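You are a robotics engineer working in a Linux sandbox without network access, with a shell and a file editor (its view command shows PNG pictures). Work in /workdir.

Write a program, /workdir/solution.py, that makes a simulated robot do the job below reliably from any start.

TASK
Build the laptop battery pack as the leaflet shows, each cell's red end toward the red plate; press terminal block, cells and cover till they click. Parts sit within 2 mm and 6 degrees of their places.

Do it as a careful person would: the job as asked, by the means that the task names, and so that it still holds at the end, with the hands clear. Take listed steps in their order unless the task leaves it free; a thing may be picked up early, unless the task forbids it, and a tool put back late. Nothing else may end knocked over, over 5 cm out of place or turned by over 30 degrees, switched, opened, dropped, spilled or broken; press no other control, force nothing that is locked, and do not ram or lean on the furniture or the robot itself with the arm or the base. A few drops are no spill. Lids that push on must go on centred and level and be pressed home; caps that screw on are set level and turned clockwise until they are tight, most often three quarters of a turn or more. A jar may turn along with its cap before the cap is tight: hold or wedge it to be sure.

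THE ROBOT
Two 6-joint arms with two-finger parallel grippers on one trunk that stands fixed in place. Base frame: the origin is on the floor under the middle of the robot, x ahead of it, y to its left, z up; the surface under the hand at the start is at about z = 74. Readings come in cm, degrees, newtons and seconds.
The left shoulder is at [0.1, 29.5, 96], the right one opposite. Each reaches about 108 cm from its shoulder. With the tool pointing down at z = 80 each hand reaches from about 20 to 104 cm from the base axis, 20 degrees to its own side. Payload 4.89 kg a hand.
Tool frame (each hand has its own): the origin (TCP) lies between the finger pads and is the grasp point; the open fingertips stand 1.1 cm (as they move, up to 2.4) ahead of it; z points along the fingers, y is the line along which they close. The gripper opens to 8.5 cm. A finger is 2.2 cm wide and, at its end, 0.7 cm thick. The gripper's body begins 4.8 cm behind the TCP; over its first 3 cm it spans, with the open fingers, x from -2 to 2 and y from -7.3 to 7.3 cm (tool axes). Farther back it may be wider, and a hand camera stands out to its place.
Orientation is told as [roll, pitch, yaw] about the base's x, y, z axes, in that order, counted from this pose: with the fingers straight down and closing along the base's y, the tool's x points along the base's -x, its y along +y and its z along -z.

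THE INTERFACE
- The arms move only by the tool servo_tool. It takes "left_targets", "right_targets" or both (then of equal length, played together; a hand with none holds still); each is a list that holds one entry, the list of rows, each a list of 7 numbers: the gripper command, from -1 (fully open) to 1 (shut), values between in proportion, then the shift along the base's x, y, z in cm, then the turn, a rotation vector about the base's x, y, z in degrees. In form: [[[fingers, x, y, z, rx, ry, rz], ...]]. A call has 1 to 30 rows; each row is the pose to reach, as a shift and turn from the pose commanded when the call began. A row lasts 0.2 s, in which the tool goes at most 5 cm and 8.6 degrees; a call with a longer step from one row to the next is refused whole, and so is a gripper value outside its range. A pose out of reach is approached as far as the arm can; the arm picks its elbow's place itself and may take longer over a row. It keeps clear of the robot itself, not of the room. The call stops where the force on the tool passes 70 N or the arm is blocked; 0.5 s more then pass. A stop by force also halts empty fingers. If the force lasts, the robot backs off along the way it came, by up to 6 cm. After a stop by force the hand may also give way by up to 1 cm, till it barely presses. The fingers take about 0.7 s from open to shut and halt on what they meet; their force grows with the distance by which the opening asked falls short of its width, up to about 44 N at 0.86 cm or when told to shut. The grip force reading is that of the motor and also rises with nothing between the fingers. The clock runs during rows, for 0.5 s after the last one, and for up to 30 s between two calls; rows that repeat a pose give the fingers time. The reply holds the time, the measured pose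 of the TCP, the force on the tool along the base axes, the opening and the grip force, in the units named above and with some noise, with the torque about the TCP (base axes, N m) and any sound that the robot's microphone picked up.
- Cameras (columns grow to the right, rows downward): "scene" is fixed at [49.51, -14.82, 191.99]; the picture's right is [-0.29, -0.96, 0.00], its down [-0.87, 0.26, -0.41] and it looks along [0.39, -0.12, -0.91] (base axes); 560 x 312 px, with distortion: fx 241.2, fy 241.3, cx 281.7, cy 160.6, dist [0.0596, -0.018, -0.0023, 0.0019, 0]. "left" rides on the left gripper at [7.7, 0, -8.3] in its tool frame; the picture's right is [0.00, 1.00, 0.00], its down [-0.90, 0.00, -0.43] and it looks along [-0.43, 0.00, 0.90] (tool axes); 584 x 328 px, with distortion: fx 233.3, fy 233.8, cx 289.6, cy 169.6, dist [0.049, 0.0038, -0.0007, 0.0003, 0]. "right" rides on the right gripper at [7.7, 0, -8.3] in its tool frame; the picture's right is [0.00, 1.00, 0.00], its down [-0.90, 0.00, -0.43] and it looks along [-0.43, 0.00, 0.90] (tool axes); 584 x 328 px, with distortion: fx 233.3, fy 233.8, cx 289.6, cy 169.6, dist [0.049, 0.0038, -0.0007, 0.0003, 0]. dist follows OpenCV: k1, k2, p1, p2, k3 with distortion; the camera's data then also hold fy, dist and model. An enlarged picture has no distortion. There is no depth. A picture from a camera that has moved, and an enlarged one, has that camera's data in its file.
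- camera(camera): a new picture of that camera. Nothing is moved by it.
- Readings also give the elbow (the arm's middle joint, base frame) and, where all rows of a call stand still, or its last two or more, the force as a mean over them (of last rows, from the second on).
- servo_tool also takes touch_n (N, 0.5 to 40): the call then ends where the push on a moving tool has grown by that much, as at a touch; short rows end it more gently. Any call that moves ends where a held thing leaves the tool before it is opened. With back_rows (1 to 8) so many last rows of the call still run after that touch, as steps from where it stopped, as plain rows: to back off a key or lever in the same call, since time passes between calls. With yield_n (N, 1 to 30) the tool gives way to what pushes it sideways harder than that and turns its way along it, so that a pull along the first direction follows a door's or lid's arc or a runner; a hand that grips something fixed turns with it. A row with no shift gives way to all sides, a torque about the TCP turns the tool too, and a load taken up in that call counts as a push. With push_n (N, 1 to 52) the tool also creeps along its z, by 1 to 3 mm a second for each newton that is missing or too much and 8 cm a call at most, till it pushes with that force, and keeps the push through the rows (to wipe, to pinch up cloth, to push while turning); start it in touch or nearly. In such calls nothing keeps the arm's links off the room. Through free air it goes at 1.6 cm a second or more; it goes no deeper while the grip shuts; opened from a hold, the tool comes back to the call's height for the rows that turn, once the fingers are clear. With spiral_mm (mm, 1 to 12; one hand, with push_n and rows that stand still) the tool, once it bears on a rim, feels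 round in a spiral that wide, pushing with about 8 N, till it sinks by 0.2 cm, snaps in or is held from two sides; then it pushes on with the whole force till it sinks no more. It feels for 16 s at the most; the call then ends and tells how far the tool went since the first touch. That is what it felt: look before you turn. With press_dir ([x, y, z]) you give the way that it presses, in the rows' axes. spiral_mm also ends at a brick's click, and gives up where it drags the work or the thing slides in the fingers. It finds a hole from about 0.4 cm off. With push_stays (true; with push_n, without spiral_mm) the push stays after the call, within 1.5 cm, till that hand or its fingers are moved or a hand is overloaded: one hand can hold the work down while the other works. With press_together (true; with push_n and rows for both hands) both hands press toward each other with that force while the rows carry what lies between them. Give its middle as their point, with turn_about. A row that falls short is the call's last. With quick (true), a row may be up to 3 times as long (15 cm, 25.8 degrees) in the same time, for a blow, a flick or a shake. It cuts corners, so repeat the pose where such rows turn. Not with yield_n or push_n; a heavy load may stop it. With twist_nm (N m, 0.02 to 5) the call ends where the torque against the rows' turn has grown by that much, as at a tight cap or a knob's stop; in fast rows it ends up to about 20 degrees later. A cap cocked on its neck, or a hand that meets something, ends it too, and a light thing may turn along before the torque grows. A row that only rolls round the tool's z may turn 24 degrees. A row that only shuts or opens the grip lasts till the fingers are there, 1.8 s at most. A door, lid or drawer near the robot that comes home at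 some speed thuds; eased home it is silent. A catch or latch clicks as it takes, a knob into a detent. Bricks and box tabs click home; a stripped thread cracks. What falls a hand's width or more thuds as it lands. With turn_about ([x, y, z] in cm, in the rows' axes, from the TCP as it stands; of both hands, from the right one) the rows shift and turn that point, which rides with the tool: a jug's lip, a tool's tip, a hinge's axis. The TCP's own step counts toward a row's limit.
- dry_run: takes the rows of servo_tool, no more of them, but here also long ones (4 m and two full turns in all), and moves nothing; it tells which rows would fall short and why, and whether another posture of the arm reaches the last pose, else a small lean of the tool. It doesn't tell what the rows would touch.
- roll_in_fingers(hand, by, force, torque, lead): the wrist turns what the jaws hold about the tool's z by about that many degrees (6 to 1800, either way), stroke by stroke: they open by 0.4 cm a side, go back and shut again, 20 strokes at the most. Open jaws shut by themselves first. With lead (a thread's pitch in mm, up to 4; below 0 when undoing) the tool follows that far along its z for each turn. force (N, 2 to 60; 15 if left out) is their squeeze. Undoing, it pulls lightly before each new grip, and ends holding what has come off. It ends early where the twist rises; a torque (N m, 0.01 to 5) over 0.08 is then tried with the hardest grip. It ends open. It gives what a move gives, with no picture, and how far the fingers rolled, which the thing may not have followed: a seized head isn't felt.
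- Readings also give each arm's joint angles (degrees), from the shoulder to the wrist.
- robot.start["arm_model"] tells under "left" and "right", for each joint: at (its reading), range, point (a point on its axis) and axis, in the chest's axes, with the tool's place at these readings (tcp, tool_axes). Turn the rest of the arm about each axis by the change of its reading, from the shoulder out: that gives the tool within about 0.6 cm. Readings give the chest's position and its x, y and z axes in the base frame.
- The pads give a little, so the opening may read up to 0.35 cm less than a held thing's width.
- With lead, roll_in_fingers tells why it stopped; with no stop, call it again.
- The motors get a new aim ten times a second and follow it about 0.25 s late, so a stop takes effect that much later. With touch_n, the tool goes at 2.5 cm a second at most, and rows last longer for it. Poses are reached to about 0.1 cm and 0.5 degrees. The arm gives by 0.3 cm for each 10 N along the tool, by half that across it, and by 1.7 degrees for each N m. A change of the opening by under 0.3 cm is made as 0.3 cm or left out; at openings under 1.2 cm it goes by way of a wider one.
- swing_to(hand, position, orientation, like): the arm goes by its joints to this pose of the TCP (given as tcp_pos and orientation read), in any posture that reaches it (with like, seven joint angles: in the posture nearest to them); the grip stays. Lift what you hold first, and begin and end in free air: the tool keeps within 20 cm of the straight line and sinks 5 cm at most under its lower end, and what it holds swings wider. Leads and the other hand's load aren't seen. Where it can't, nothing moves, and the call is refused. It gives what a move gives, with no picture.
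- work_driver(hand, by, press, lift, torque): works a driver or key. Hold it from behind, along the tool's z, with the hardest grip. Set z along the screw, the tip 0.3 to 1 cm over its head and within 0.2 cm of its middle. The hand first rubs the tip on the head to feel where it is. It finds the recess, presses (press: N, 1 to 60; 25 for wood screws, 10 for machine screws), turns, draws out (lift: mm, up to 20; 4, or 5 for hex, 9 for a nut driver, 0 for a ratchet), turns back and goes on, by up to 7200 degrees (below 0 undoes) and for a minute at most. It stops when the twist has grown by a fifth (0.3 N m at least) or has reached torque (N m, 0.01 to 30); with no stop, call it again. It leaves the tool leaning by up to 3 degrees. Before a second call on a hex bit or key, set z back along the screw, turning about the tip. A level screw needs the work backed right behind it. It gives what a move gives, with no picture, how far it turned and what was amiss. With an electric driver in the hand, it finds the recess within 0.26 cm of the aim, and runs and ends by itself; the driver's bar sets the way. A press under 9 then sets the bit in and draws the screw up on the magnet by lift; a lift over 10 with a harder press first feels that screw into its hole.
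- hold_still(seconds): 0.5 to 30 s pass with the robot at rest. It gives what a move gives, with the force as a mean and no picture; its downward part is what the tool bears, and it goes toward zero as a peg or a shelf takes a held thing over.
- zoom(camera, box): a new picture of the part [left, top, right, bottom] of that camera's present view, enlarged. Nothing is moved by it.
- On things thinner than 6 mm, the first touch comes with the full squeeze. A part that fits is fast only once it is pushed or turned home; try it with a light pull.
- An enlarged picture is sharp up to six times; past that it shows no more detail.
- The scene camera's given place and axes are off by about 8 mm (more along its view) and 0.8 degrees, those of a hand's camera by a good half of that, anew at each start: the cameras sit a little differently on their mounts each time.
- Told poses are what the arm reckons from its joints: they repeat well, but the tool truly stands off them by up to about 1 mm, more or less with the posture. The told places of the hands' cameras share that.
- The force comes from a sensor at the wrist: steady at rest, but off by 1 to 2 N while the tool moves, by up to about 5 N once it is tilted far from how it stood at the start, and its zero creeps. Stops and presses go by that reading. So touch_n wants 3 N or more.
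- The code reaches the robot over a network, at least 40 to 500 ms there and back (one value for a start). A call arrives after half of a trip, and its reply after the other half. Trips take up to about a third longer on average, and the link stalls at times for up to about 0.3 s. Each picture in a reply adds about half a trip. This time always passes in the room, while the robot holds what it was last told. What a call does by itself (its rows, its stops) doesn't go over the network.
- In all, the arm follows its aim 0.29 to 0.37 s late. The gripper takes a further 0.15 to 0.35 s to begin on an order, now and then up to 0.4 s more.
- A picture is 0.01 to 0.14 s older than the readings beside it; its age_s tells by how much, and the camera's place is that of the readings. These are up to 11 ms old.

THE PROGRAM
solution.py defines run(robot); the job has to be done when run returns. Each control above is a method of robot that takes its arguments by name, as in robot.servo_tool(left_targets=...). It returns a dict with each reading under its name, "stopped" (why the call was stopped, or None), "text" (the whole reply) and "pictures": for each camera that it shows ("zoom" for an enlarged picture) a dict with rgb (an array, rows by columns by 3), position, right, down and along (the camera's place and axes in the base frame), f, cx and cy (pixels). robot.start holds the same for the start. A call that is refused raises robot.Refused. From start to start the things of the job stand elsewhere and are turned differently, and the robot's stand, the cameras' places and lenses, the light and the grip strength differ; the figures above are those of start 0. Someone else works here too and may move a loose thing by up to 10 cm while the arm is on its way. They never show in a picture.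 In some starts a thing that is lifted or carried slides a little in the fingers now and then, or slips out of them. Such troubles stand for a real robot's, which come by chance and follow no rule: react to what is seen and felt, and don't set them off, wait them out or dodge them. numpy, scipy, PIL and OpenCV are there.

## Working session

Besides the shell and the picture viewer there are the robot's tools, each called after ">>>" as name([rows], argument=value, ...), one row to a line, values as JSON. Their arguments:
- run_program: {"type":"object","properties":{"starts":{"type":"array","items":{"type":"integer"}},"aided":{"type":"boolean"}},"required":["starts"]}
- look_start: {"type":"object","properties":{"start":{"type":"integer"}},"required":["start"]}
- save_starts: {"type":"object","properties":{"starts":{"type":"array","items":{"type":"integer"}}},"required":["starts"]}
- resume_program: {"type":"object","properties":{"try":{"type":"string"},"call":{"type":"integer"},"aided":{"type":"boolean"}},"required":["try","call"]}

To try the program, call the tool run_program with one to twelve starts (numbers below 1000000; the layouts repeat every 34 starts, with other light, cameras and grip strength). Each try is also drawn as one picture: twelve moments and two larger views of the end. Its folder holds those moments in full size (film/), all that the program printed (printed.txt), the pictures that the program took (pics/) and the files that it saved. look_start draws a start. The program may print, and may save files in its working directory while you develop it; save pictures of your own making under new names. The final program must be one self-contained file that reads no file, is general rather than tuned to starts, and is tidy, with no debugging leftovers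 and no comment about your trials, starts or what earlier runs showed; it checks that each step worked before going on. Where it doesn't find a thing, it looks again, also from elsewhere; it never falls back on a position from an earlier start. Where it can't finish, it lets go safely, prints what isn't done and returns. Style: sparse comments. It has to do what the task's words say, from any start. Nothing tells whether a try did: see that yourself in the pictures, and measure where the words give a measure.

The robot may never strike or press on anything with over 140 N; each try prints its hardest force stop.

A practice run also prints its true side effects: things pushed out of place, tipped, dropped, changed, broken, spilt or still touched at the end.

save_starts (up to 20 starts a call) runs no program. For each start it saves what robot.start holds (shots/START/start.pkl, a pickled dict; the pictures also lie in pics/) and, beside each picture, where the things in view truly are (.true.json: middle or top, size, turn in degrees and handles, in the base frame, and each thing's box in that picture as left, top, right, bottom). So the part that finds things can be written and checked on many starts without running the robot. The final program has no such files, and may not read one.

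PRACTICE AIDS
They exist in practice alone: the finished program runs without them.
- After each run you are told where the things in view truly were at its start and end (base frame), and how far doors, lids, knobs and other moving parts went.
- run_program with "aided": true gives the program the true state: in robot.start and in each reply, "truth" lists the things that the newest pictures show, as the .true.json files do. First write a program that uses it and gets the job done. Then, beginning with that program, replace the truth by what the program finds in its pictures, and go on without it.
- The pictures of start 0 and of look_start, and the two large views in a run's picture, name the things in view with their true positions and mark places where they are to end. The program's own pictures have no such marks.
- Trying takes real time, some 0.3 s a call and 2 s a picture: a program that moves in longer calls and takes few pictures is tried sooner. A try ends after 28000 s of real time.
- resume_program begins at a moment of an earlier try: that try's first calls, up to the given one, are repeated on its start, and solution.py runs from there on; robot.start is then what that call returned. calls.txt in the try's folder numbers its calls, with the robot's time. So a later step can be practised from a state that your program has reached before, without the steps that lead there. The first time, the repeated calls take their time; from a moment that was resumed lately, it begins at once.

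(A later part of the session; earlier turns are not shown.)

```bash
cd /workdir/dev; cat p2_see.py
```

```text
# ---------------------------------------------------------------- seeing the parts

CELL_RADIUS, CELL_BAND = 0.91, 2.22
LABEL = [(-9.5, -2.0), (3.5, -2.0), (3.5, 2.0), (-9.5, 2.0)]
ARROW = [(9.0, -1.0), (11.4, 0.0), (9.0, 1.0)]


class Part:
    """A part's own frame: at its middle, x along it (toward a cell's red end, the cover's arrow), z up."""

    def __init__(self, name, paint, size):
        self.name, self.paint, self.half = name, paint, np.array(size) / 2

    def box(self, margin=0.0):
        x, y, z = self.half + margin
        return corners(x, y, -z, z)


RED, BLUE, LINK = (Part(name, paint, (4.18, 0.34, 1.7)) for name, paint in (
    ("plus plate", "red"), ("minus plate", "blue"), ("link plate", "yellow")))
BOARD = Part("protection board", "green", (11.0, 0.18, 1.7))
BLOCK = Part("terminal block", "pale", (2.6, 1.3, 1.5))
CELL = Part("cell", "teal", (6.5, 2 * CELL_RADIUS, 2 * CELL_RADIUS))
COVER = Part("cover", "dark", (24.8, 5.6, 1.2))


def ramp(value, zero, one):
    return np.clip((value - zero) / (one - zero), 0, 1)


def likeness(rgb, paint):
    """0 to 1: how well the colours go with a paint, whatever the shade."""
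    r, g, b = np.moveaxis(rgb + 6, -1, 0)
    cool, warm = (g - r) / (g + r), (g - b) / (g + b)
    if paint == "red":
        return ramp(cool, -0.19, -0.32)
    if paint == "yellow":
        return ramp(warm + 0.8 * cool, 0.125, 0.23) * ramp(cool, 0.03, -0.01) * ramp(cool, -0.25, -0.18)
    if paint == "blue":
        return ramp(warm, -0.07, -0.15) * ramp(b - r, 12, 25)
    if paint == "teal":
        return ramp(cool, 0.03, 0.16) * ramp(warm, -0.08, -0.02)
    if paint == "green":
        return ramp(cool, 0.02, 0.08) * ramp(warm, 0.0, 0.05)
    if paint == "bright":
        return b / 150
    if paint == "pale":
        return 2.5 * np.log(b)
    grey = ramp(np.abs(r - b) / (r + b), 0.19, 0.1) * ramp(np.abs(cool), 0.1, 0.06)
    return grey * ramp(g, *{"white": (90, 200), "dark": (180, 120)}[paint])


def segment(paint, a, b, inner, crease=False):
    """Edge samples: (paint on the inner side, is it a crease, points, tangents, steps toward that side)."""
    a, b = np.array(a, float), np.array(b, float)
    length = np.linalg.norm(b - a)
    n = int(np.clip(length / 0.4 + 3, 4, 16))
    points = a + (b - a) * np.linspace(0, 1, n + 2)[1:-1, None]
    return paint, crease, points, np.tile(unit(b - a), (n, 1)), np.tile(unit(inner - (a + b) / 2), (n, 1))


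def arc(paint, x, radius, first, last, axial, radial):
    angle = np.linspace(first, last, 11)[1:-1]
    out = np.c_[0 * angle, np.cos(angle), np.sin(angle)]
    return paint, False, out * radius + (x, 0, 0), np.cross((1, 0, 0), out), out * radial + (axial, 0, 0)


def polygon(paint, points):
    points = np.array(points, float)
    return [segment(paint, a, b, points.mean(0)) for a, b in zip(points, np.roll(points, -1, 0))]


def box_outline(part, eye, creases=True, bevel=0.03):
    edges = []
    for a in range(3):
        b, c = (a + 1) % 3, (a + 2) % 3
        for sb, sc in ((-1, -1), (-1, 1), (1, -1), (1, 1)):
            sign = np.zeros(3)
            sign[[b, c]] = sb, sc
            facing = int((sign * eye > part.half).sum())
            if facing == 1 or facing == 2 and creases:
                middle, along = sign * (part.half - bevel), np.eye(3)[a]
                out = unit(np.cross(along, eye - middle)) if facing == 1 else unit(sign)
                out *= np.sign(out @ sign)
                middle = middle + bevel * out
                reach = along * part.half
                edges.append(segment(part.paint, middle - reach, middle + reach, middle - sign, facing == 2))
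    return edges


def cell_outline(eye):
    length, radius = CELL.half[0], CELL_RADIUS
    front = np.arctan2(eye[2], eye[1])
    spread = np.arccos(min(radius / np.hypot(*eye[1:]), 1.0))
    edges = [arc("red", CELL_BAND, radius, front - spread, front + spread, 1, 0)]
    for angle in (front - spread, front + spread):
        rim = np.array([0, np.cos(angle), np.sin(angle)]) * radius
        for paint, first, last in (("teal", -length, CELL_BAND - 0.1), ("red", CELL_BAND, length - 0.1)):
            edges.append(segment(paint, rim + (first, 0, 0), rim + (last, 0, 0), ((first + last) / 2, 0, 0)))
    for paint, end, cap in (("teal", -1, 0.7), ("red", 1, 0.755)):
        if end * eye[0] > length:
            edges.append(arc(paint, end * length, cap, front - spread, front + spread, 0, 1))
        else:
            edges.append(arc(paint, end * (length - 0.055), radius - 0.02, front - spread, front + spread, -end, 0))
    return edges


def outline(part, eye):
    """The edges of a part that show from this point of its own frame."""
    if part is CELL:
        return cell_outline(eye)
    edges = box_outline(part, eye, creases=part is not COVER)
    z = part.half[2]
    if part is COVER and eye[2] > z:
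        edges += polygon("white", [(*p, z) for p in LABEL]) + polygon("white", [(*p, z) for p in ARROW])
    return edges


def find_edges(view, part, pose, reach):
    """Searches across each edge of the model. Gives the points in plain view, the normals of the
    planes from the camera through the edges found there, and how much each one counts (0: none found)."""
    edges = outline(part, pose.inv() @ view.camera.p)
    points, tangents, inward = (np.concatenate([e[k] for e in edges]) for k in (2, 3, 4))
    paints, creases = (np.concatenate([[e[k]] * len(e[2]) for e in edges]) for k in (0, 1))
    uv = view.project(pose @ points)
    along = unit(view.project(pose @ (points + 0.01 * tangents)) - uv)
    across = along[:, ::-1] * (1, -1)
    across *= np.where(((view.project(pose @ (points + 0.01 * inward)) - uv) * across).sum(1) > 0, -1, 1)[:, None]
    scale = view.f / np.linalg.norm(pose @ points - view.camera.p, axis=1)
    step = np.maximum(reach * scale / 16, 0.7)[:, None]
    index = np.arange(-20, 21)
    rgb, seen = view.sample(uv[:, None] + (step * index)[..., None] * across[:, None])
    like = np.zeros(seen.shape)
    for paint in set(paints):
        like[paints == paint] = likeness(rgb[paints == paint], paint)

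    def shifted(values, k):
        return values[:, 4 + k:37 + k]

    inner, outer = (sum(shifted(like, side * k) for k in (2, 3, 4)) / 3 for side in (-1, 1))
    slope = np.pad(np.linalg.norm(rgb[:, 2:] - rgb[:, :-2], axis=2), ((0, 0), (1, 1)))
    before, here, after = (shifted(slope, k) for k in (-1, 0, 1))
    fits = np.where(creases[:, None], np.minimum(inner, outer), inner - outer)
    if part is BLOCK:
        fits = np.minimum(np.abs(inner - outer), 1)
    usable = shifted(seen, -3) & shifted(seen, 3) & (here >= before) & (here > after) & (fits > 0.25) & (here > 4)
    offset = step * index[4:-4] / scale[:, None]
    score = usable * fits * np.sqrt(here) * np.exp(-0.8 * (offset / reach) ** 2)
    rows, best = np.arange(len(uv)), score.argmax(1)
    fine = 0.5 * (before - after)[rows, best] / np.minimum((before - 2 * here + after)[rows, best], -1e-6)
    found = uv + step * (best - 16 + np.clip(fine, -1, 1))[:, None] * across
    normals = unit(np.cross(view.rays(found), view.rays(found + along)))
    counts = (score[rows, best] > 1e-3) * np.where(creases, 0.4, 1.0)
    keep = ((counts > 0) | seen[:, 20] & ~creases) & ~view.sunk(pose @ points)
    return points[keep], normals[keep], counts[keep]


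def track(part, pose, views, slack, reaches=(0.5, 0.25, 0.12), axes=None):
    """Fits the part's edges to the views. slack: how far it may be off along and about the axes
    (level ones by default). Gives the pose and the share of its edges that were found there."""
    axes = at(yaw=pose.yaw).R if axes is None else axes
    stiffness = 0.03 / (np.array(slack, float) * np.repeat([1, np.pi / 180], 3))
    start, change, share = pose, np.zeros(6), 0.0
    for reach in reaches:
        found = [(*find_edges(view, part, pose, reach), view.camera.p) for view in views]
        points, normals, counts = (np.concatenate([f[k] for f in found]) for k in range(3))
        eyes = np.concatenate([np.tile(f[3], (len(f[0]), 1)) for f in found])
        if (counts > 0).sum() < 4:
            return pose, 0.0
        for softness in (0.6, 0.4, 0.25, 0.25):
            miss = ((pose @ points - eyes) * normals).sum(1)
            weight = np.sqrt(counts) / (1 + (miss / (softness * reach)) ** 2)
            rows = np.c_[normals @ axes, np.cross(points @ pose.R.T, normals) @ axes] * weight[:, None]
            firm = stiffness * max(1.0, reach / 0.25)
            change += np.linalg.lstsq(np.r_[rows, np.diag(firm)], -np.r_[miss * weight, firm * change], rcond=None)[0]
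            pose = Pose(start.p + axes @ change[:3], turned(np.degrees(axes @ change[3:])) @ start.R)
        miss = ((pose @ points - eyes) * normals).sum(1)
        share = float(((counts > 0) & (np.abs(miss) < max(0.06, 0.3 * reach))).mean())
    return pose, share


def patterns(part):
    """How a part looks from above, as (roll, height of its top, tests).
    A test is a paint, rectangles (x, y, half x, half y) that have it, and such as have not."""
    x = part.half[0]
    if part is CELL:
        around = [(-3.9, 0, 0.4, 0.7), (2.9, 0, 0.4, 0.7), (0, -1.3, 2, 0.1), (0, 1.3, 2, 0.1)]
        return [(0, 1.2, [("teal", [(-0.5, 0, 2.6, 0.7)], around), ("red", [(2.7, 0, 0.35, 0.7)], [(1.4, 0, 0.3, 0.7)])])]
    if part is COVER:
        bare = [(6.2, 0, 2.3, 2.4), (-11, 0, 1.1, 2.4)]
        return [(0, 1.2, [("white", [(-3, 0, 6.3, 1.8), (9.7, 0, 0.6, 0.5)], bare),
                          ("dark", bare, [(0, -3.9, x, 0.4), (0, 3.9, x, 0.4)])])]
    if part is BLOCK:
        return [(0, 1.4, [("bright", [(side * 0.95, 0, 0.25, 0.5)], [(side * 1.9, 0, 0.2, 0.6)]) for side in (-1, 1)]
                 + [("bright", [(0, side * 0.25, 1.2, 0.3)], [(0, side * 1.3, 1.3, 0.2)]) for side in (-1, 1)])]
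    stretches = [(k * x * 0.38, x * 0.17) for k in range(-2, 3)]
    on_edge = [(part.paint, [(at_x, 0, half, 0.15)], [(at_x, side * 1.3, half, 0.9) for side in (-1, 1)])
               for at_x, half in stretches]
    flat = [(part.paint, [(at_x, side * 0.7, half, 0.12)], [(at_x, side * 1.5, half, 0.3)])
            for at_x, half in stretches[::2] for side in (-1, 1)]
    return [(0, 1.5, on_edge), (90, 0.4, flat)]


def mosaic(views, frame, half_x, half_y, scale):
    """The frame's plane, each spot from the camera that looks most squarely on it; its points; which are seen."""
    points = frame @ plane_grid(half_x, half_y, scale)
    picture, nearest = np.zeros(points.shape, np.float32), np.full(points.shape[:2], np.inf)
    for view in views:
        rgb, seen = view.sample(view.project(points))
        distance = np.linalg.norm(points - view.camera.p, axis=2)
        better = seen & (distance < nearest)
        picture[better], nearest[better] = rgb[better], distance[better]
    seen = nearest < np.inf
    picture[~seen] = np.median(picture[seen], axis=0)
    return picture, points, seen


def spot(part, views, frame, half_x, half_y):
    """Rough poses of such parts over an area of the bench, as (score, pose), the best first."""
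    scale, yaw_step = (4, 4) if part is COVER else (7, 4 if part is BOARD else 10)
    size = part.half[0] + 1.3
    best = yaws = rolls = 0.0
    for roll, height, tests in patterns(part):
        rgb, points, _ = mosaic(views, frame.raised(height), half_x, half_y, scale)
        layers = {colour: np.float32(likeness(rgb, colour)) for colour, _, _ in tests}
        for yaw in range(0, 360 if part in (CELL, COVER) else 180, yaw_step):
            score = 1.0
            for colour, *groups in tests:
                has, has_not = (paint(size, size, scale, [(*box, 1) for box in group], yaw) for group in groups)
                kernel = has / has.sum() - has_not / has_not.sum()
                score = score * np.maximum(cv2.filter2D(layers[colour], -1, kernel, borderType=cv2.BORDER_CONSTANT), 0)
            score = score ** (1 / len(tests)) * (1.3 if roll else 1.0)
            yaws, rolls = np.where(score > best, yaw, yaws), np.where(score > best, roll, rolls)
            best = np.maximum(best, score)
    found = []
    while best.max() > 0.2 and len(found) < 14:
        i = np.unravel_index(best.argmax(), best.shape)
        level = at(*points[i][:2], frame.p[2], frame.yaw + yaws[i])
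        pose = level @ at(roll=rolls[i])
        found.append((float(best[i]), pose.raised(frame.p[2] - lowest(part, pose))))
        extent = np.abs(at(roll=rolls[i]).R @ part.half)[:2]
        best[(np.abs(level.inv() @ points)[..., :2] < extent * (1.2, 1) + 0.6).all(2)] = 0
    return found


def upright(part, pose):
    """Of the poses in which the part looks the same, the one whose z is the most nearly up."""
    if part is CELL:
        return at(*pose.p, pose.yaw, -np.degrees(np.arcsin(np.clip(pose.R[2, 0], -1, 1))))
    if part not in (BLOCK, COVER) and pose.R[2, 2] < 0:
        return pose @ at(roll=180)
    return pose


def contacts_agree(views, pose):
    """-1 to 1: whether the block shows its striped contacts where this pose puts them, and only there."""
    x, y, z = BLOCK.half
    along = np.arange(-1.05, 1.05, 0.03)
    strips = [((0, k * y / 2, side * z), (0, 0, side), side > 0 > k) for side in (-1, 1) for k in (-1, 1)]
    strips += [((0, side * y, k * z / 2), (0, side, 0), side < 0 < k) for side in (-1, 1) for k in (-1, 1)]
    total = 0.0
    for view in views:
        for middle, normal, striped in strips:
            rgb, seen = view.sample(view.project(pose @ (middle + along[None, :, None] * (1, 0, 0))))
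            if seen.all() and unit(pose.inv() @ view.camera.p) @ normal > 0.25:
                blue = rgb[0, :, 2] + 6
                ripple = abs((blue - blue.mean()) @ np.exp(2j * np.pi * along / 0.3)) / blue.sum()
                shown = ramp(ripple, 0.03, 0.08)
                total += 2 * shown - 1 if striped else -shown
    return float(np.clip(total / len(views), -1, 1))


def lowest(part, pose):
    """The height of the part's lowest point."""
    if part is CELL:
        return pose.p[2] - CELL_RADIUS - abs(pose.R[2, 0]) * CELL.half[0]
    return (pose @ part.box())[:, 2].min()


def attitudes(part):
    """How a part may lie, as (yaw, pitch, roll, height over the bench): at rest on a face, and propped up."""
    if part is CELL:
        return [(0, 0, 0, 0), (0, 0, 0, 0.5)], list(product((0, 180), (0, -15, 15), (0,), (0.2, 0.8, 1.6, 2.3)))
    if part is COVER:
        return [(0, 0, 0, 0)], [(0, pitch, roll, lift) for pitch, roll in ((0, 0), (0, -15), (0, 15), (-5, 0), (5, 0))
                                for lift in (0.3, 0.9, 1.6, 2.3)]
    if part is BLOCK:
        ways = [(yaw, 0, roll) for roll in (0, 90, 180, 270) for yaw in (0, 180)]
        ways += [(yaw, pitch, 0) for pitch in (90, -90) for yaw in (0, 90, 180, 270)]
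        return [(*way, 0) for way in ways], [(*way, lift) for way in ways for lift in (0.6, 1.4)]
    slopes = (0, -8, 8) if part is BOARD else (0, -25, 25)
    return ([(0, 0, 0, 0.5), (0, 0, 90, 0), (0, 0, 0, 0)],
            [(0, pitch, roll, lift) for pitch in slopes for roll in (0, 90, 45, -45) for lift in (0, 0.6, 1.4, 2.3)])


def agreement(part, pose, views):
    """The share of the part's edges that the views show in this pose."""
    return track(part, pose, views, (0.03, 0.03, 0.03, 0.5, 0.5, 0.5), (0.12,))[1]


def painted(view, part, pose):
    """The share of the part's top along which its paint shows."""
    top = [[(x, y, part.half[2]) for y in np.arange(-0.2, 0.21, 0.04)] for x in np.linspace(-0.9, 0.9, 19) * part.half[0]]
    rgb, seen = view.sample(view.project(pose @ top))
    return float(((likeness(rgb, part.paint) > 0.4) & seen).any(1).mean())


def overlap(part, pose, cloud):
    """How deep these points would reach into the part."""
    q = np.abs(pose.inv() @ cloud)
    if part is CELL:
        q[:, 1], q[:, 2] = np.hypot(q[:, 1], q[:, 2]), 0
    return (part.half - q).min(1).max()


def recognise(part, views, rough, hints, bench_z, solid):
    """The part's pose, however it lies, and how well it agrees with the views. It can't reach into solid points."""
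    def start_from(yaw, pitch, roll, lift):
        start = at(0, 0, 0, rough.yaw + yaw, pitch, roll)
        z = bench_z + lift - lowest(part, start)
        return Pose(eye + (rough.p - eye) * (z - eye[2]) / (rough.p[2] - eye[2]), start.R)

    def fitted(start, slack, doubt, reaches=(0.9, 0.5, 0.25)):
        pose, share = track(part, start, views, slack, reaches)
        if share < 0.3:
            return share - 1, pose
        pose, share = track(part, upright(part, pose), views, np.array(slack) / 2, (0.25, 0.12))
        share -= doubt + 0.5 * max(bench_z - 0.15 - lowest(part, pose), 0)
        if part is not COVER:
            share -= max(overlap(part, pose, solid) - 0.3, 0)
        if part is BLOCK:
            middle, _ = views[-1].sample(views[-1].project(pose.p[None, None]))
            share += 0.2 * contacts_agree(views, pose) - 0.4 * max(likeness(middle, paint).max() for paint in ("teal", "red"))
        return share, pose

    eye, (resting, propped) = views[-1].camera.p, attitudes(part)
    fits = [fitted(start_from(*way), (1, 1, 0.05, 0.5, 0.5, 15), 0.0) for way in resting]
    fits += [fitted(hint, (0.4, 0.4, 0.3, 8, 8, 8), 0.04, (0.4,)) for hint in (rough, *hints)]
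    if max(fit[0] for fit in fits) < 0.8:
        fits += [fitted(start_from(*way), (1, 1, 0.4, 15, 10, 15), 0.08) for way in propped]
    share, pose = max(fits, key=lambda fit: fit[0])
    return upright(part, pose), share
```

```bash
cd /workdir/dev; cat p1_core.py
```

```text
"""Builds the laptop battery pack with the right arm and its camera. Units: cm, degrees, N."""
from copy import copy
from itertools import product

import cv2
import numpy as np
from scipy.optimize import least_squares
from scipy.spatial.transform import Rotation

BENCH_Z = 74.0
UP = np.array([0.0, 0.0, 1.0])

# Shell frame: on its floor, x toward the terminals, y toward the board's channel.
FLOOR = 0.63
PLATE_PITCH = 7.0
ROW_Y = 1.075
CHANNEL_Y = 2.65
RIB_TOP = 0.8
SHELL_MIDDLE = (1.0, 0.475)
MARKS = [(kind, bay * PLATE_PITCH + dx, row * ROW_Y)
         for bay in (-1, 0, 1) for kind, dx in (("-", -1.917), ("+", 1.807)) for row in (-1, 1)]


class Failed(Exception):
    """A step that could not be finished."""


class Dropped(Exception):
    """The held part has left the fingers."""


def wrap(angle):
    return (angle + 180.0) % 360.0 - 180.0


def unit(v):
    return v / np.maximum(np.linalg.norm(v, axis=-1, keepdims=True), 1e-9)


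def turned(rotation_vector):
    return Rotation.from_rotvec(rotation_vector, degrees=True).as_matrix()


def swing(a, b):
    """The shortest turn, as a rotation vector, from one direction to another."""
    normal = np.cross(a, b)
    return unit(normal) * np.degrees(np.arctan2(np.linalg.norm(normal), np.dot(a, b)))


class Pose:
    def __init__(self, p, R):
        self.p, self.R = np.array(p, float), np.array(R, float)

    def __matmul__(self, other):
        if isinstance(other, Pose):
            return Pose(self.p + self.R @ other.p, self.R @ other.R)
        return np.asarray(other, float) @ self.R.T + self.p

    def inv(self):
        return Pose(-self.R.T @ self.p, self.R.T)

    def nudged(self, d):
        """Shifted and turned along its own axes."""
        return self @ Pose(d[:3], turned(d[3:6]))

    def raised(self, dz):
        return Pose(self.p + [0, 0, dz], self.R)

    def levelled(self):
        return at(*self.p, self.yaw)

    def turn_to(self, other):
        return Rotation.from_matrix(other.R @ self.R.T).as_rotvec(degrees=True)

    def near(self, other, distance, angle):
        return np.linalg.norm(other.p - self.p) < distance and np.linalg.norm(self.turn_to(other)) < angle

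    @property
    def tilt(self):
        return float(np.linalg.norm(swing(UP, self.R[:, 2])))

    @property
    def yaw(self):
        return float(np.degrees(np.arctan2(self.R[1, 0], self.R[0, 0])))


def at(x=0.0, y=0.0, z=0.0, yaw=0.0, pitch=0.0, roll=0.0):
    return Pose((x, y, z), Rotation.from_euler("xyz", (roll, pitch, yaw), degrees=True).as_matrix())


def told_camera(picture):
    return Pose(picture["position"], np.array([picture[k] for k in ("right", "down", "along")]).T)


class View:
    """An enlarged (undistorted) picture with the pose of its camera."""

    def __init__(self, picture, correction, cast, grip, opening, shell=None):
        self.rgb = cv2.GaussianBlur(np.float32(picture["rgb"] / cast), (0, 0), 0.7)
        self.f, self.centre = picture["f"], np.array([picture["cx"], picture["cy"]])
        self.told = told_camera(picture)
        self.camera = self.told @ correction
        self.grip, self.shell = grip, shell
        self.clear = self.past_fingers(opening)

    def past_fingers(self, opening):
        """1 where the hand's own fingers hide nothing."""
        clear = np.ones(self.rgb.shape[:2], np.float32)
        for low, high in finger_boxes(opening, 0.05):
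            box = (low + high) / 2 + corners(1, 1, -1, 1) * (high - low) / 2
            for side in (-1, 1):
                uv = np.clip(self.project(self.grip @ (box * (1, side, 1))), -2e4, 2e4)
                cv2.fillConvexPoly(clear, cv2.convexHull(np.round(uv).astype(np.int32)), 0)
        return clear

    def sunk(self, points):
        """Which of these points are hidden down in the board's channel."""
        if self.shell is None:
            return np.zeros(len(points), bool)
        return (np.abs(self.shell.inv() @ points - (0, CHANNEL_Y, 0)) < (6.0, 0.4, RIB_TOP)).all(1)

    def unmasked(self):
        view = copy(self)
        view.clear = np.ones_like(self.clear)
        return view

    def project(self, points):
        q = self.camera.inv() @ points
        return q[..., :2] / np.maximum(q[..., 2:], 0.1) * self.f + self.centre

    def sample(self, uv):
        """Colours at these pixels, and whether they are in plain view."""
        u, v = np.asarray(uv, np.float32).transpose(2, 0, 1)
        return (cv2.remap(self.rgb, u, v, cv2.INTER_LINEAR, borderMode=cv2.BORDER_REPLICATE),
                cv2.remap(self.clear, u, v, cv2.INTER_LINEAR, borderValue=0) > 0.99)

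    def rays(self, uv):
        return np.concatenate([(uv - self.centre) / self.f, np.ones_like(uv[..., :1])], -1) @ self.camera.R.T

    def flat(self, frame, half_x, half_y, scale):
        """The frame's xy plane seen square on (columns along x, rows along y) and where it is in view."""
        return self.sample(self.project(frame @ plane_grid(half_x, half_y, scale)))


def plane_grid(half_x, half_y, scale):
    nx, ny = int(round(half_x * scale)), int(round(half_y * scale))
    x, y = np.meshgrid(np.arange(-nx, nx + 1) / scale, np.arange(-ny, ny + 1) / scale)
    return np.dstack([x, y, np.zeros_like(x)])


def tip_depth(opening):
    """How far the fingertips stand below the TCP."""
    return float(np.interp(opening, [0, 1.25, 2.1, 3.0, 4.2, 5.4, 6.4, 7.5, 8.5],
                           [2.39, 2.41, 2.38, 2.34, 2.19, 2.0, 1.79, 1.47, 1.07]))


def finger_boxes(opening, margin=0.0):
    """Pad, back and knuckle of the finger on the grip frame's +y side, as lowest and highest corners."""
    y, z = opening / 2, -tip_depth(opening)
    boxes = (((-1.1, y, z), (1.1, y + 0.65, z + 3.8)),
             ((-1.1, y + 0.6, z + 0.62), (1.1, y + 1.28, z + 3.8)),
             ((-1.8, y, z + 3.7), (1.8, y + 1.4, z + 5.0)),
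             ((-1.0, y + 1.2, z + 3.8), (1.0, y + 3.2, z + 5.2)),
             ((-1.8, min(y, 1.5), z + 5.0), (1.8, max(y + 3.5, 6.0), 7.0)))
    return [(np.subtract(low, margin), np.add(high, margin)) for low, high in boxes]


class Hand:
    """One arm. Its grip frame sits at the TCP: x away from the camera, y across the jaws, z up the tool."""

    def __init__(self, robot, side):
        self.robot, self.side, self.reply = robot, side, robot.start
        model = robot.start["arm_model"][side]
        point, axis = np.array(model["point"]), np.array(model["axis"])
        self.shoulder = point[0] + robot.start["chest position"]
        self.arm_length = np.linalg.norm(point[3] - point[0]) + np.linalg.norm(point[4] - point[3])
        self.wrist_offset = (point[5] - point[4]) @ axis[1]
        self.wrist_length = abs((point[6] - point[5]) @ axis[5])
        self.tool_length = abs((model["tcp"] - point[5]) @ axis[6])
        self.lens = robot.start["pictures"][side]
        self.mount = self.pose.inv() @ told_camera(self.lens)
        self.correction, self.cast = at(), np.ones(3)
        self.aim = self.numbers(self.pose)
        self.fingers, self.empty_below, self.clicks = -1.0, None, 0

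    def read(self, name):
        return np.array(self.reply[f"{self.side}_{name}"], float)

    @property
    def pose(self):
        return at(*self.read("tcp_pos"), *self.read("orientation")[::-1])

    @property
    def commanded(self):
        return self.posed(self.aim)

    @property
    def opening(self):
        return float(self.read("width"))

    @property
    def holding(self):
        return self.empty_below is not None

    def wrist(self, pose):
        """From the shoulder: the wrist's middle and the forearm's end. Also the way that the wrist's link points."""
        middle = pose @ (0, 0, self.tool_length) - self.shoulder
        first = np.arctan2(middle[1], middle[0]) - np.arcsin(np.clip(self.wrist_offset / np.hypot(*middle[:2]), -1, 1))
        lateral = np.array([-np.sin(first), np.cos(first), 0])
        link = unit(np.cross(lateral, pose.R[:, 2]))
        return middle, middle - self.wrist_offset * lateral - self.wrist_length * link, link

    def posture(self, pose):
        """The reach that the arm has to spare in this pose, and the angle of its last joint."""
        _, end, link = self.wrist(pose)
        x, _, up = pose.R.T
        return self.arm_length - np.linalg.norm(end), np.degrees(np.arctan2(x @ np.cross(up, link), x @ link))

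    def limbs(self, pose):
        """Points along the wrist and the forearm."""
        middle, end, _ = self.wrist(pose)
        elbow = (end + UP * np.sqrt(max(self.arm_length ** 2 - end @ end, 0))) / 2
        return self.shoulder + np.array([middle] + [end + k * (elbow - end) for k in (0, 0.25, 0.5, 0.75)])

    def reaches(self, pose, margin=0.7):
        spare, last = self.posture(pose)
        return spare > margin and abs(last) < 168

    def within_reach(self, pose):
        """The pose, drawn in and turned back as far as the arm needs."""
        while self.posture(pose)[0] < 1.0:
            pose = Pose(pose.p + 0.5 * unit((self.shoulder - pose.p) * (1, 1, 0)), pose.R)
        last = self.posture(pose)[1]
        return pose @ at(yaw=np.clip(last, -167, 167) - last)

    def numbers(self, pose):
        """Place, tilt and spin, the spin counted so that the last joint stays between its stops."""
        tilt = swing(UP, pose.R[:, 2])
        spin, last = Pose(pose.p, turned(-tilt) @ pose.R).yaw, self.posture(pose)[1]
        return np.r_[pose.p, tilt[:2], last + wrap(spin - last)]

    @staticmethod
    def posed(numbers):
        return Pose(numbers[:3], turned([*numbers[3:5], 0]) @ at(yaw=numbers[5]).R)

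    def follow_reading(self):
        self.aim = self.numbers(self.pose)

    def note(self, reply):
        self.reply = {**self.reply, **reply}
        self.clicks += sum(line.startswith("heard") and ("snap" in line or "click" in line)
                           for line in reply["text"].split("\n"))

    def play(self, aims, **options):
        start = self.commanded
        rows = [[float(v) for v in (self.fingers, *(a[:3] - start.p), *start.turn_to(self.posed(a)))] for a in aims]
        self.note(self.robot.servo_tool(**{f"{self.side}_targets": [rows]}, **options))
        stopped = self.reply["stopped"]
        self.aim = aims[-1]
        if stopped or "push_n" in options or not self.pose.near(self.commanded, 0.6, 2.0):
            self.follow_reading()
        if self.holding and ("left the tool" in (stopped or "") or self.opening < self.empty_below):
            self.empty_below = None
            raise Dropped
        return stopped

    def steps(self, goals, step):
        """Rows from the present aim through the goals; the last one is repeated so that the arm settles."""
        aims, last = [], self.aim
        for goal in goals:
            d = goal - last
            n = int(np.ceil(max(np.linalg.norm(d[:3]) / step, (np.linalg.norm(d[3:5]) + abs(d[5])) / 8.0) - 0.01))
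            aims += [last + d * k / n for k in range(1, n + 1)]
            last = goal
        return aims + [last]

    def move(self, *poses, step=4.0, **options):
        """Straight lines through the poses; returns why it stopped early, if it did."""
        aims = [self.numbers(pose) for pose in poses]
        while aims:
            aims, n = self.steps(aims, step), 1
            while n < min(30, len(aims)) and np.abs(aims[n][3:] - self.aim[3:]).sum() < 160:
                n += 1
            stopped = self.play(aims[:n], **options)
            if stopped:
                return stopped
            aims = aims[n:-1]
        return None

    def touch(self, pose, force=4.0, step=0.25):
        return self.move(pose, step=step, touch_n=force)

    def press(self, force):
        self.play([self.aim] * 7, push_n=force)

    def load_at(self, pose):
        """Goes to a pose close by and gives the upward force on the tool there."""
        self.play([self.numbers(pose)] * 3)
        return self.read("wrist_force")[2]

    def aim_fingers(self, opening):
        """The opening that the fingers take with the next move."""
        self.fingers, self.empty_below = float(np.clip(1 - 2 * opening / 8.5, -1, 1)), None

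    def set_opening(self, opening):
        self.aim_fingers(opening)
        self.play([self.aim] * 3)

    def grasp(self, width, down_to=0.0):
        """Shuts the fingers; whether they hold something of this width."""
        self.set_opening(down_to)
        if (width + down_to) / 2 < self.opening < width + 0.4:
            self.empty_below = (width + down_to) / 2
        return self.holding

    def camera_at(self, grip):
        return grip @ self.mount @ self.correction

    def facing(self, point, yaw, pitch, distance):
        """The grip pose from which the camera looks straight at the point."""
        grip = at(yaw=yaw, pitch=pitch)
        return self.within_reach(Pose(point - self.camera_at(grip) @ (0, 0, distance), grip.R))

    def zoom(self, box, shell=None):
        box = [float(v) for v in box]
        self.note(self.robot.zoom(camera=self.side, box=box))
        return View(self.reply["pictures"]["zoom"], self.correction, self.cast, self.pose, self.opening, shell)

    def look(self, points, shell=None):
        """A picture enlarged on these points."""
        q = self.camera_at(self.pose).inv() @ np.asarray(points, float)
        xy = q[:, :2] / np.maximum(q[:, 2:], 1.0)
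        bend = self.lens.get("dist", [0.0])[0]
        uv = xy * (1 + bend * (xy ** 2).sum(1, keepdims=True)) * self.lens["f"] + [self.lens["cx"], self.lens["cy"]]
        size = np.array(self.lens["rgb"].shape[1::-1], float)
        low, high = np.clip(uv.min(0) - 8, 0, size), np.clip(uv.max(0) + 8, 0, size)
        half = size / 2 * np.clip(((high - low) / size).max(), 1 / 6, 1)
        middle = np.clip((low + high) / 2, half, size - half)
        return self.zoom([*(middle - half), *(middle + half)], shell)


def corners(half_x, half_y, *heights):
    return np.array([(sx * half_x, sy * half_y, z) for sx in (-1, 1) for sy in (-1, 1) for z in heights or (0,)])


# ---------------------------------------------------------------- finding the shell

def paint(half_x, half_y, scale, boxes, yaw=0.0):
    """A soft-edged picture of rectangles (x, y, half x, half y, value), turned by yaw."""
    q = at(yaw=-yaw) @ plane_grid(half_x, half_y, scale)
    picture = np.zeros(q.shape[:2], np.float32)
    for x, y, hx, hy, value in boxes:
        cover = (np.clip((hx - np.abs(q[..., 0] - x)) * scale + 0.5, 0, 1)
                 * np.clip((hy - np.abs(q[..., 1] - y)) * scale + 0.5, 0, 1))
        picture += (cover * (value - picture)).astype(np.float32)
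    return picture


def mark_boxes(kind, x=0.0, y=0.0):
    return [(x, y, 0.62, 0.125, 1), (x, y, 0.125, 0.62, 1)] if kind == "+" else [(x, y, 0.485, 0.125, 1)]


def mark_channel(rgb, kind):
    return np.ascontiguousarray(rgb[..., 0] - rgb[..., 1] if kind == "+" else rgb[..., 2])


def peak(score, scale):
    """The best value of a match and its offset from the middle, finer than a pixel."""
    row, column = np.unravel_index(np.argmax(score), score.shape)
    offset = []
    for line, i in ((score[row], column), (score[:, column], row)):
        fine = 0.0
        if 0 < i < len(line) - 1:
            fine = 0.5 * (line[i - 1] - line[i + 1]) / min(line[i - 1] - 2 * line[i] + line[i + 1], -1e-9)
        offset.append((i + fine - (len(line) - 1) / 2) / scale)
    return float(score[row, column]), offset


def match_shell(view, frame, reach, yaws, scale):
    """Slides the pattern of plus and minus marks over the frame's plane."""
    best = (-1.0, frame)
    patterns = {kind: cv2.GaussianBlur(paint(10.0, 2.0, scale, [
        b for k, x, y in MARKS if k == kind for b in mark_boxes(k, x, y)]), (0, 0), 1.0) for kind in "+-"}
    for yaw in yaws:
        plane = frame @ at(yaw=yaw)
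        rgb, seen = view.flat(plane, 10.0 + reach, 2.0 + reach, scale)
        rgb[~seen] = np.median(rgb[seen], axis=0) if seen.any() else 0
        score = sum(np.nan_to_num(cv2.matchTemplate(mark_channel(rgb, kind), patterns[kind], cv2.TM_CCOEFF_NORMED))
                    for kind in "+-") / 2
        value, offset = peak(score, scale)
        if value > best[0]:
            best = (value, plane @ at(*offset))
    return best


def read_marks(view, shell):
    """Pairs of (mark in the shell's frame, ray from the camera) for the marks in plain view."""
    found = []
    for kind, x, y in MARKS:
        half_y = 0.66 if kind == "+" else 0.3
        rgb, seen = view.flat(shell @ at(x, y), 1.0, half_y + 0.2, 40)
        pattern = cv2.GaussianBlur(paint(0.8, half_y, 40, mark_boxes(kind)), (0, 0), 1.5)
        value, offset = peak(cv2.matchTemplate(mark_channel(rgb, kind), pattern, cv2.TM_CCOEFF_NORMED), 40)
        if seen.all() and value > 0.88 and max(np.abs(offset)) < 0.19:
            ray = view.camera.inv() @ (shell @ (x + offset[0], y + offset[1], 0))
            found.append((np.array([x, y, 0.0]), ray[:2] / ray[2]))
    return found


def adjust(sightings, shell, floor_z=None):
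    """The camera's true seat on its mount and the shell's pose, from marks seen in several poses."""
    def misses(x):
        correction, frame = at().nudged(x[:6]), shell @ at(*x[6:])
        out = [x[:6] * 0.01, [0.0 if floor_z is None else 5 * (frame.p[2] - floor_z)]]
        for told, marks in sightings:
            q = (told @ correction).inv() @ (frame @ np.array([m[0] for m in marks]))
            out.append((q[:, :2] - np.array([m[1] for m in marks]) * q[:, 2:]).ravel())
        return np.concatenate(out)

    fit = least_squares(misses, np.zeros(10), loss="soft_l1", f_scale=0.02)
    return at().nudged(fit.x[:6]), shell @ at(*fit.x[6:]), float(np.std(fit.fun[7:]))


def match_near(view, shell):
    """The marks' best match near this pose, at any height, since the camera's own is in doubt."""
    return max((match_shell(view, shell.raised(dz), 3.0, np.arange(-3, 3.1, 1.0), 8) for dz in np.arange(-2.1, 2.2, 0.3)),
               key=lambda match: match[0])


def sight_marks(views, shell):
    """Corrects the views' cameras by the marks; gives the sightings and their scatter."""
    planes = [match_near(view, shell)[1] for view in views]
    for _ in range(2):
        sightings = [(view.told, read_marks(view, plane)) for view, plane in zip(views, planes)]
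        sightings = [(told, marks) for told, marks in sightings if len(marks) >= 4]
        if len(sightings) < 5:
            return sightings, np.inf
        correction, found, scatter = adjust(sightings, shell)
        planes = [found] * len(views)
        for view in views:
            view.camera = view.told @ correction
    return sightings, scatter


def find_shell(hand):
    """Yields rough poses of the shell, each from another outlook."""
    for x, y in ((54, -30), (62, -20), (44, -30), (58, -45), (54, -5), (50, -20)):
        hand.move(at(x, y, 114))
        view = hand.zoom([90, 10, 494, 237])
        value, shell = match_shell(view, at(x + 14, y, BENCH_Z + FLOOR), 32, np.arange(-180, 180, 3.0), 4)
        if value > 0.4 and match_near(hand.look(shell @ corners(13, 4)), shell)[0] > 0.6:
            yield shell


def calibrate(hand):
    """Finds the shell's pose, and with it the camera's seat and colour cast."""
    for shell in find_shell(hand):
        across = min((wrap(shell.yaw + turn) for turn in (-90, 90)), key=abs)
        views = []
        for x, turn, pitch, distance in ((0, 90, 25, 22), (0, 90, 0, 18), (-8, 0, 0, 16), (0, 0, 0, 17), (8, 0, 0, 16),
                                         (0, -90, 0, 18), (0, -90, 25, 22), (0, 0, -20, 24)):
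            if not hand.move(hand.facing(shell @ (x, 0, 0), across + turn, pitch, distance)):
                views.append(hand.look(shell @ (corners(10.5, 2.5) if turn == 0 else corners(7, 2.5))))
        sightings, scatter = sight_marks(views, shell)
        if scatter < 0.05:
            break
    else:
        raise Failed("the shell was not found")
    hand.correction, shell, _ = adjust(sightings, shell)
    floor = shell @ np.array([[(x, y, 0) for x in (-7, 0, 7)] for y in (-ROW_Y, ROW_Y)])
    greys = np.concatenate([rgb[seen] for rgb, seen in (view.sample(view.project(floor)) for view in views)])
    hand.cast = np.median(greys / greys[:, 1:2], axis=0) / (1.01, 1.0, 1.02)
    rib = at(*shell.p[:2], shell.p[2] + RIB_TOP + tip_depth(0), across)
    hand.set_opening(0)
    hand.move(rib.raised(4.0), rib.raised(1.0))
    touched = hand.touch(rib.raised(-0.9), 3.0, 0.2)
    if touched:
        hand.press(4.0)
    floor_z = shell.p[2] + hand.pose.p[2] - rib.p[2]
    hand.move(rib.raised(5))
    if touched and abs(floor_z - shell.p[2]) < 0.4:
        hand.correction, shell, _ = adjust(sightings, shell, floor_z)
    return shell
```

```bash
cd /workdir/dev; cat /tmp/e.py; cat lib.py; cat dbg.py; cat x_rand.py; cat smoke.py; cat rep.sh; cat build.sh; ls /workdir/runs | tail -12
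```

```text
def sub(f, a, b):
    s = open(f).read(); assert s.count(a) == 1, (f, s.count(a), a[:60]); open(f, 'w').write(s.replace(a, b))
P1, P2, P3 = '/workdir/dev/p1_core.py', '/workdir/dev/p2_see.py', '/workdir/dev/p3_work.py'
import sys,glob,pickle,os
import numpy as np,cv2
from PIL import Image
for f in ('p1_core','p2_see','p3_work'):
    if os.path.exists(f'/workdir/dev/{f}.py'): exec(open(f'/workdir/dev/{f}.py').read())
np.set_printoptions(precision=2, suppress=True, linewidth=160)
Pose.__repr__ = lambda s: "(%.2f %.2f %.2f | %.1f %.1f %.1f)" % (*s.p, *Rotation.from_matrix(s.R).as_euler('xyz',degrees=True))
CAST={k:np.array(v)/(1.01,1,1.02) for k,v in {'008_start12':(1.06,1,.96),'008_start0':(.98,1,1.02),'008_start3':(1.05,1,.92),'008_start16':(1.09,1,.95),'006_start5':(1.04,1,.94)}.items()}
def load(run,k):
    d=pickle.load(open(glob.glob(f'/workdir/runs/{run}/v{k:03d}_*.pkl')[0],'rb'))
    v=View(d['pic'],Pose(*d['corr']),d.get('cast',CAST.get(run,np.ones(3))),Pose(*d['grip']),d['width'],Pose(*d['extra']['shell']) if 'shell' in d['extra'] else None); v.d=d
    return v
def mont(ims,cols,sc=1,out='/tmp/m.png'):
    ims=[cv2.resize(np.clip(i,0,255).astype(np.uint8),None,fx=sc,fy=sc,interpolation=cv2.INTER_AREA) for i in ims]
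    ims=[np.dstack([i]*3) if i.ndim==2 else i for i in ims]
    h=max(i.shape[0] for i in ims);w=max(i.shape[1] for i in ims)
    ims=[np.pad(i,((0,h-i.shape[0]),(0,w-i.shape[1]),(0,0))) for i in ims]
    while len(ims)%cols: ims.append(ims[0]*0)
    Image.fromarray(np.vstack([np.hstack(ims[i:i+cols]) for i in range(0,len(ims),cols)])).save(out)
def draw(v,part,pose,reach=0.12,im=None):
    im=np.ascontiguousarray(np.clip(v.rgb,0,255).astype(np.uint8)) if im is None else im
    pts,n,c=find_edges(v,part,pose,reach)
    miss=np.abs(((pose@pts-v.camera.p)*n).sum(1))
    for p,ci,m in zip(v.project(pose@pts),c,miss):
        cv2.circle(im,(int(p[0]*8),int(p[1]*8)),10,(255,0,255) if ci==0 else (0,0,255) if m>.06 else (255,255,255) if ci<1 else (0,255,255),-1,cv2.LINE_AA,3)
    return im
NAMES={'red plus plate':(RED,90),'blue minus plate':(BLUE,90),'yellow link plate':(LINK,90),'protection board':(BOARD,0),'white terminal block':(BLOCK,90),'lithium cell':(CELL,0),'battery pack cover':(COVER,0)}
def truths(T,name):
    return [at(*t['centre'],t['yaw']+NAMES[name][1]) for t in T if t['name']==name]


# ---- debugging hooks (dev builds only)
import pickle as _pk, sys as _sys, time as _time
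np.set_printoptions(precision=2, suppress=True, linewidth=160)
Pose.__repr__ = lambda s: "(%.2f %.2f %.2f | %.1f %.1f %.1f)" % (*s.p, *Rotation.from_matrix(s.R).as_euler('xyz',degrees=True))
import builtins as _bi, warnings as _w
_w.filterwarnings("ignore", message="Gimbal")
def print(*a):
    with open('log.txt', 'a') as f: _bi.print(*a, file=f)
    if a and str(a[0]).startswith(('Stopped', 'The battery')) or 'trying again' in str(a[-1]) or 'No click' in str(a[0]) or 'left its' in str(a[0]): _bi.print(*a)
_n = [0]; EXTRA = {}; B = []; TR = [[]]
_NM = {RED: ('red plus plate', 90), BLUE: ('blue minus plate', 90), LINK: ('yellow link plate', 90), BOARD: ('protection board', 0), BLOCK: ('white terminal block', 90), CELL: ('lithium cell', 0), COVER: ('battery pack cover', 0)}
def _truth(part, pose):
    c = [t for t in TR[0] if t['name'] == _NM[part][0]]
    if not c: return ''
    t = min(c, key=lambda t: np.linalg.norm(t['centre'] - pose.p))
    return 'true-est %s yaw %.1f tilt %s' % (pose.R.T @ (t['centre'] - pose.p), (wrap(t['yaw'] + _NM[part][1] - pose.yaw) + 90) % 180 - 90 if part not in CLICKING else wrap(t['yaw'] + _NM[part][1] - pose.yaw), t.get('tilt'))
def _t(): return '[%.0f v%d]' % (B[0].hand.reply['time'], _n[0])
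_zoom = Hand.zoom
def _z(self, box, *a):
    v = _zoom(self, box, *a)
    f = _sys._getframe(1); names = []
    while f and len(names) < 5:
        names.append(f.f_code.co_name); f = f.f_back
    _n[0] += 1
    v.n = _n[0]
    pic = self.reply["pictures"]["zoom"]
    tag = [n for n in names if n not in ("look", "<listcomp>")][0]
    TR[0] = self.reply.get("truth") or []
    if B and B[0].shell is not None: EXTRA['shell'] = (B[0].shell.p, B[0].shell.R); EXTRA['done'] = len(B[0].done)
    _pk.dump(dict(pic=pic, corr=(self.correction.p, self.correction.R), grip=(v.grip.p, v.grip.R), width=self.opening, cast=self.cast,
                  truth=self.reply.get("truth"), names=names, t=self.reply["time"], extra=dict(EXTRA)), open("v%03d_%s.pkl" % (_n[0], tag), "wb"))
    return v
Hand.zoom = _z
_note = Hand.note
def _nt(self, reply):
    _note(self, reply)
    s = reply.get("stopped")
    keys = tuple(f"{side}_{k}" for side in ("left", "right") for k in ("tcp_pos", "orientation", "wrist_force", "ft_torque", "width", "grasp_force", "joint", "elbow")) + ("left joints", "right joints", "left_mean", "right_mean")
    extra = [l for l in reply["text"].split("\n") if l and not l.startswith(keys + ("chest", "time", "truth")) and not (s and s[:30] in l) and "picture" not in l[:60] and "so far" not in l and "times; it has" not in l]
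    if (s and "as much as was asked" not in s) or extra: print("      !", "[%.0f]" % self.reply["time"], (s or "")[:130], [e[:260] for e in extra])
Hand.note = _nt
def _wrap(cls, name, after, before=None):
    old = getattr(cls, name) if cls else globals()[name]
    def new(*a, **k):
        try:
            if before: before(*a, **k)
        except Exception as e: print('dbg error', name, repr(e))
        r = old(*a, **k)
        try:
            if after: after(r, *a, **k)
        except Exception as e: print('dbg error', name, repr(e))
        return r
    setattr(cls, name, new) if cls else globals().__setitem__(name, new)
EXTRA_T = [None]
_wrap(None, 'track', lambda r, *a, **k: EXTRA_T.__setitem__(0, r))
_wrap(None, 'painted', lambda r, view, part, pose: print('      painted', part.name, '%.2f' % r))
_wrap(Builder, '__init__', lambda r, s, robot: B.append(s))
_wrap(None, 'calibrate', lambda r, h: print('shell', r, 'corr', h.correction, 'cast', h.cast, [(np.round(r.inv() @ t['centre'], 2), t['yaw']) for t in TR[0] if 'shell' in t['name']]))
_wrap(Builder, 'fit', None, lambda s, part, seat: print(_t(), '=====', len(s.done), part.name))
_wrap(Builder, 'survey', lambda r, s, *a: print(_t(), 'survey', ' '.join('%s:%s' % (p.name[:4], ','.join('%.2f' % l[0] for l in s.leads[p][:len(s.wanted(p)) + 1])) for p in PARTS)))
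def _rb(part, views, rough, *a): EXTRA['part'] = part.name; EXTRA['rough'] = (rough.p, rough.R)
_wrap(None, 'recognise', lambda r, part, views, rough, *a: print(_t(), ' rec%d' % len(views), B[0].shell.inv() @ r[0], '%.2f' % r[1], _truth(part, r[0])), _rb)
def _tb(s, part, pose, hold): print(_t(), ' hold', hold.grip, 'open %.2f' % hold.opening, hold.use, 'yaw %.0f' % (pose @ hold.grip).yaw)
def _ta(r, s, part, pose, hold): print(_t(), ' taken', '%.2f' % s.hand.opening); EXTRA['held'] = (r.p, r.R); EXTRA['part'] = part.name
_wrap(Builder, 'take', _ta, _tb)
_wrap(None, 'in_hand', lambda r, part, held, view: print(_t(), ' inhand', held.inv() @ r, _truth(part, view.grip @ r)))
_wrap(None, 'follow_marks', lambda r, view, shell: r.near(shell, .1, .3) or print('      marks %d' % len(read_marks(view, shell)), shell.inv() @ r, [np.round(r.inv() @ t['centre'], 2) for t in TR[0] if 'shell' in t['name']]))
_wrap(Builder, 'lower', lambda r, s, part, grip, *a: print(_t(), ' lower', r, grip.inv() @ s.hand.pose, s.hand.read('wrist_force')))
_wrap(Hand, 'press', lambda r, s, force: print('      press %.0f z %.2f' % (force, s.pose.p[2] - (B[0].shell.p[2] if B[0].shell else 74.63)), s.read('wrist_force'), s.read('ft_torque')))
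_wrap(Builder, 'press', lambda r, s, *a: print(_t(), ' pressed %.2f' % r))
_wrap(Builder, 'sits', lambda r, s, part, seat: print(_t(), ' sits', r, (s.shell @ seat).inv() @ EXTRA_T[0][0], '%.2f' % EXTRA_T[0][1], _truth(part, s.shell @ seat)))
_wrap(Builder, 'set_aside', lambda r, s, part, *a: print(_t(), ' aside', s.shell.inv() @ s.leads[part][0][1]))
_wrap(Builder, 'route', lambda r, s, part, start, end: print('      route', *[np.round((s.shell.inv() @ p)[:2]) for p in (start.p, *r, end.p)]))
_wrap(Hand, 'grasp', lambda r, s, *a: s.side == 'left' and print(_t(), ' left grasp', r, s.opening, s.read('wrist_force'), s.pose, s.commanded, s.read('joint angles')))
_wrap(Builder, 'stand_on_edge', lambda r, s, part, *a: print(_t(), ' stood', r[0], s.hand.opening))
_wrap(Builder, 'feel_in', lambda r, s, grip, along, clear, depth: (r is grip or r is None or abs((r.p - grip.p) @ along) > .01) and print(_t(), ' feel_in shift', clear, r and '%.2f' % ((r.p - grip.p) @ along)))
_wrap(Hand, 'touch', lambda r, s, pose, *a: r and s.pose.p[2] - pose.p[2] > 0.9 and print(_t(), ' ! early touch %.2f' % (s.pose.p[2] - pose.p[2]), s.read('wrist_force'), s.read('ft_torque')))
_pl = Hand.play
def _play(self, aims, **o):
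    r = _pl(self, aims, **o)
    if not o and not r and not self.holding and np.linalg.norm(self.read('wrist_force')) > 5 and self.pose.tilt < 20: print('      ! force', self.side, self.read('wrist_force'), self.read('ft_torque'), self.pose)
    return r
Hand.play = _play


_st = dict(rng=None, left=None, n={})
_grasp = Hand.grasp
def _g(self, *a):
    r = _grasp(self, *a)
    if _st['rng'] is None: _st['rng'] = np.random.default_rng(int(abs(B[0].shell.p.sum()) * 1e4))
    k = len(B[0].done)
    _st['left'] = None
    if r and self.side == 'right' and not B[0].helper.holding and _st['n'].get(k, 0) < 1 and _st['rng'].random() < (0.75 if k < 6 or k == 12 else 0.4):
        _st['left'] = _st['rng'].uniform(6, 48)
    return r
Hand.grasp = _g
_p2 = Hand.play
def _pd(self, aims, **o):
    if self.side == 'right' and self.holding and _st['left'] is not None:
        if _st['left'] < len(aims) and not o:
            k = max(int(_st['left']), 0); _st['left'] = None
            step = len(B[0].done); _st['n'][step] = _st['n'].get(step, 0) + 1
            aims = (aims + [aims[-1]] * 5)[:k + 5][:30]
            start = self.commanded
            f = float(np.clip(1 - 2 * (max(self.opening, 0.7) + 0.7) / 8.5, -1, 1))
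            rows = [[float(v) for v in (self.fingers if i < k - 2 else f, *(a[:3] - start.p), *start.turn_to(self.posed(a)))] for i, a in enumerate(aims)]
            self.note(self.robot.servo_tool(right_targets=[rows]))
            self.follow_reading(); self.fingers, self.empty_below = f, None
            print(_t(), ' ! FORCED DROP at', B[0].shell.inv() @ self.posed(aims[min(k + 1, len(aims) - 1)]))
            raise Dropped
        _st['left'] -= len(aims) + 2.5
    return _p2(self, aims, **o)
Hand.play = _pd
exec(open('/workdir/dev/lib.py').read())
for part in PARTS:
    for pose in (at(), at(roll=90), at(pitch=20), at(pitch=90)):
        print(part.name[:6], len(list(holds(part, pose))), end='; ')
print(resemblance(at(), at(0.1)), resemblance(at(), at(1, yaw=180)), resemblance(at(), at(pitch=40)))
v=load('020_start5',20); print(painted(v, RED, Pose(*v.d['extra']['shell'])@STEPS[0][1]))
#!/bin/sh
# short report of a run's logs
for d in /workdir/runs/$1_start*; do echo "== ${d##*/} $(grep -c ===== $d/log.txt) steps, $(grep -c "heard: snap" $d/log.txt) snaps; sits: $(grep 'sits' $d/log.txt | sed 's/.*) \([0-9.]*\) .*/\1/' | tr '\n' ' ')"
awk '/=====/{step=$4" "$5} /trying again|No click|left its|feel_in|Stopped|dbg error|sits False|lower False|aside|stand |marks|  ! /{ if ($0 !~ /heard: snap/) print "  " step ":" $0 }' $d/log.txt | sed 's/; the commanded pose is now the measured one//; s/  */ /g; s/stopped in //' | cut -c1-${2:-150}; done
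#!/bin/sh
cd /workdir
if [ "$1" = final ]; then cat dev/p1_core.py dev/p2_see.py dev/p3_work.py > solution.py
else cat dev/p1_core.py dev/p2_see.py dev/p3_work.py dev/dbg.py $1 > solution.py; fi
python3 -c "import solution" && python3 -m pyflakes solution.py 2>/dev/null; wc -l solution.py
021_start9
022_start0
022_start10
022_start18
023_start1
023_start10
023_start12
023_start13
023_start14
023_start15
023_start18
023_start9
```

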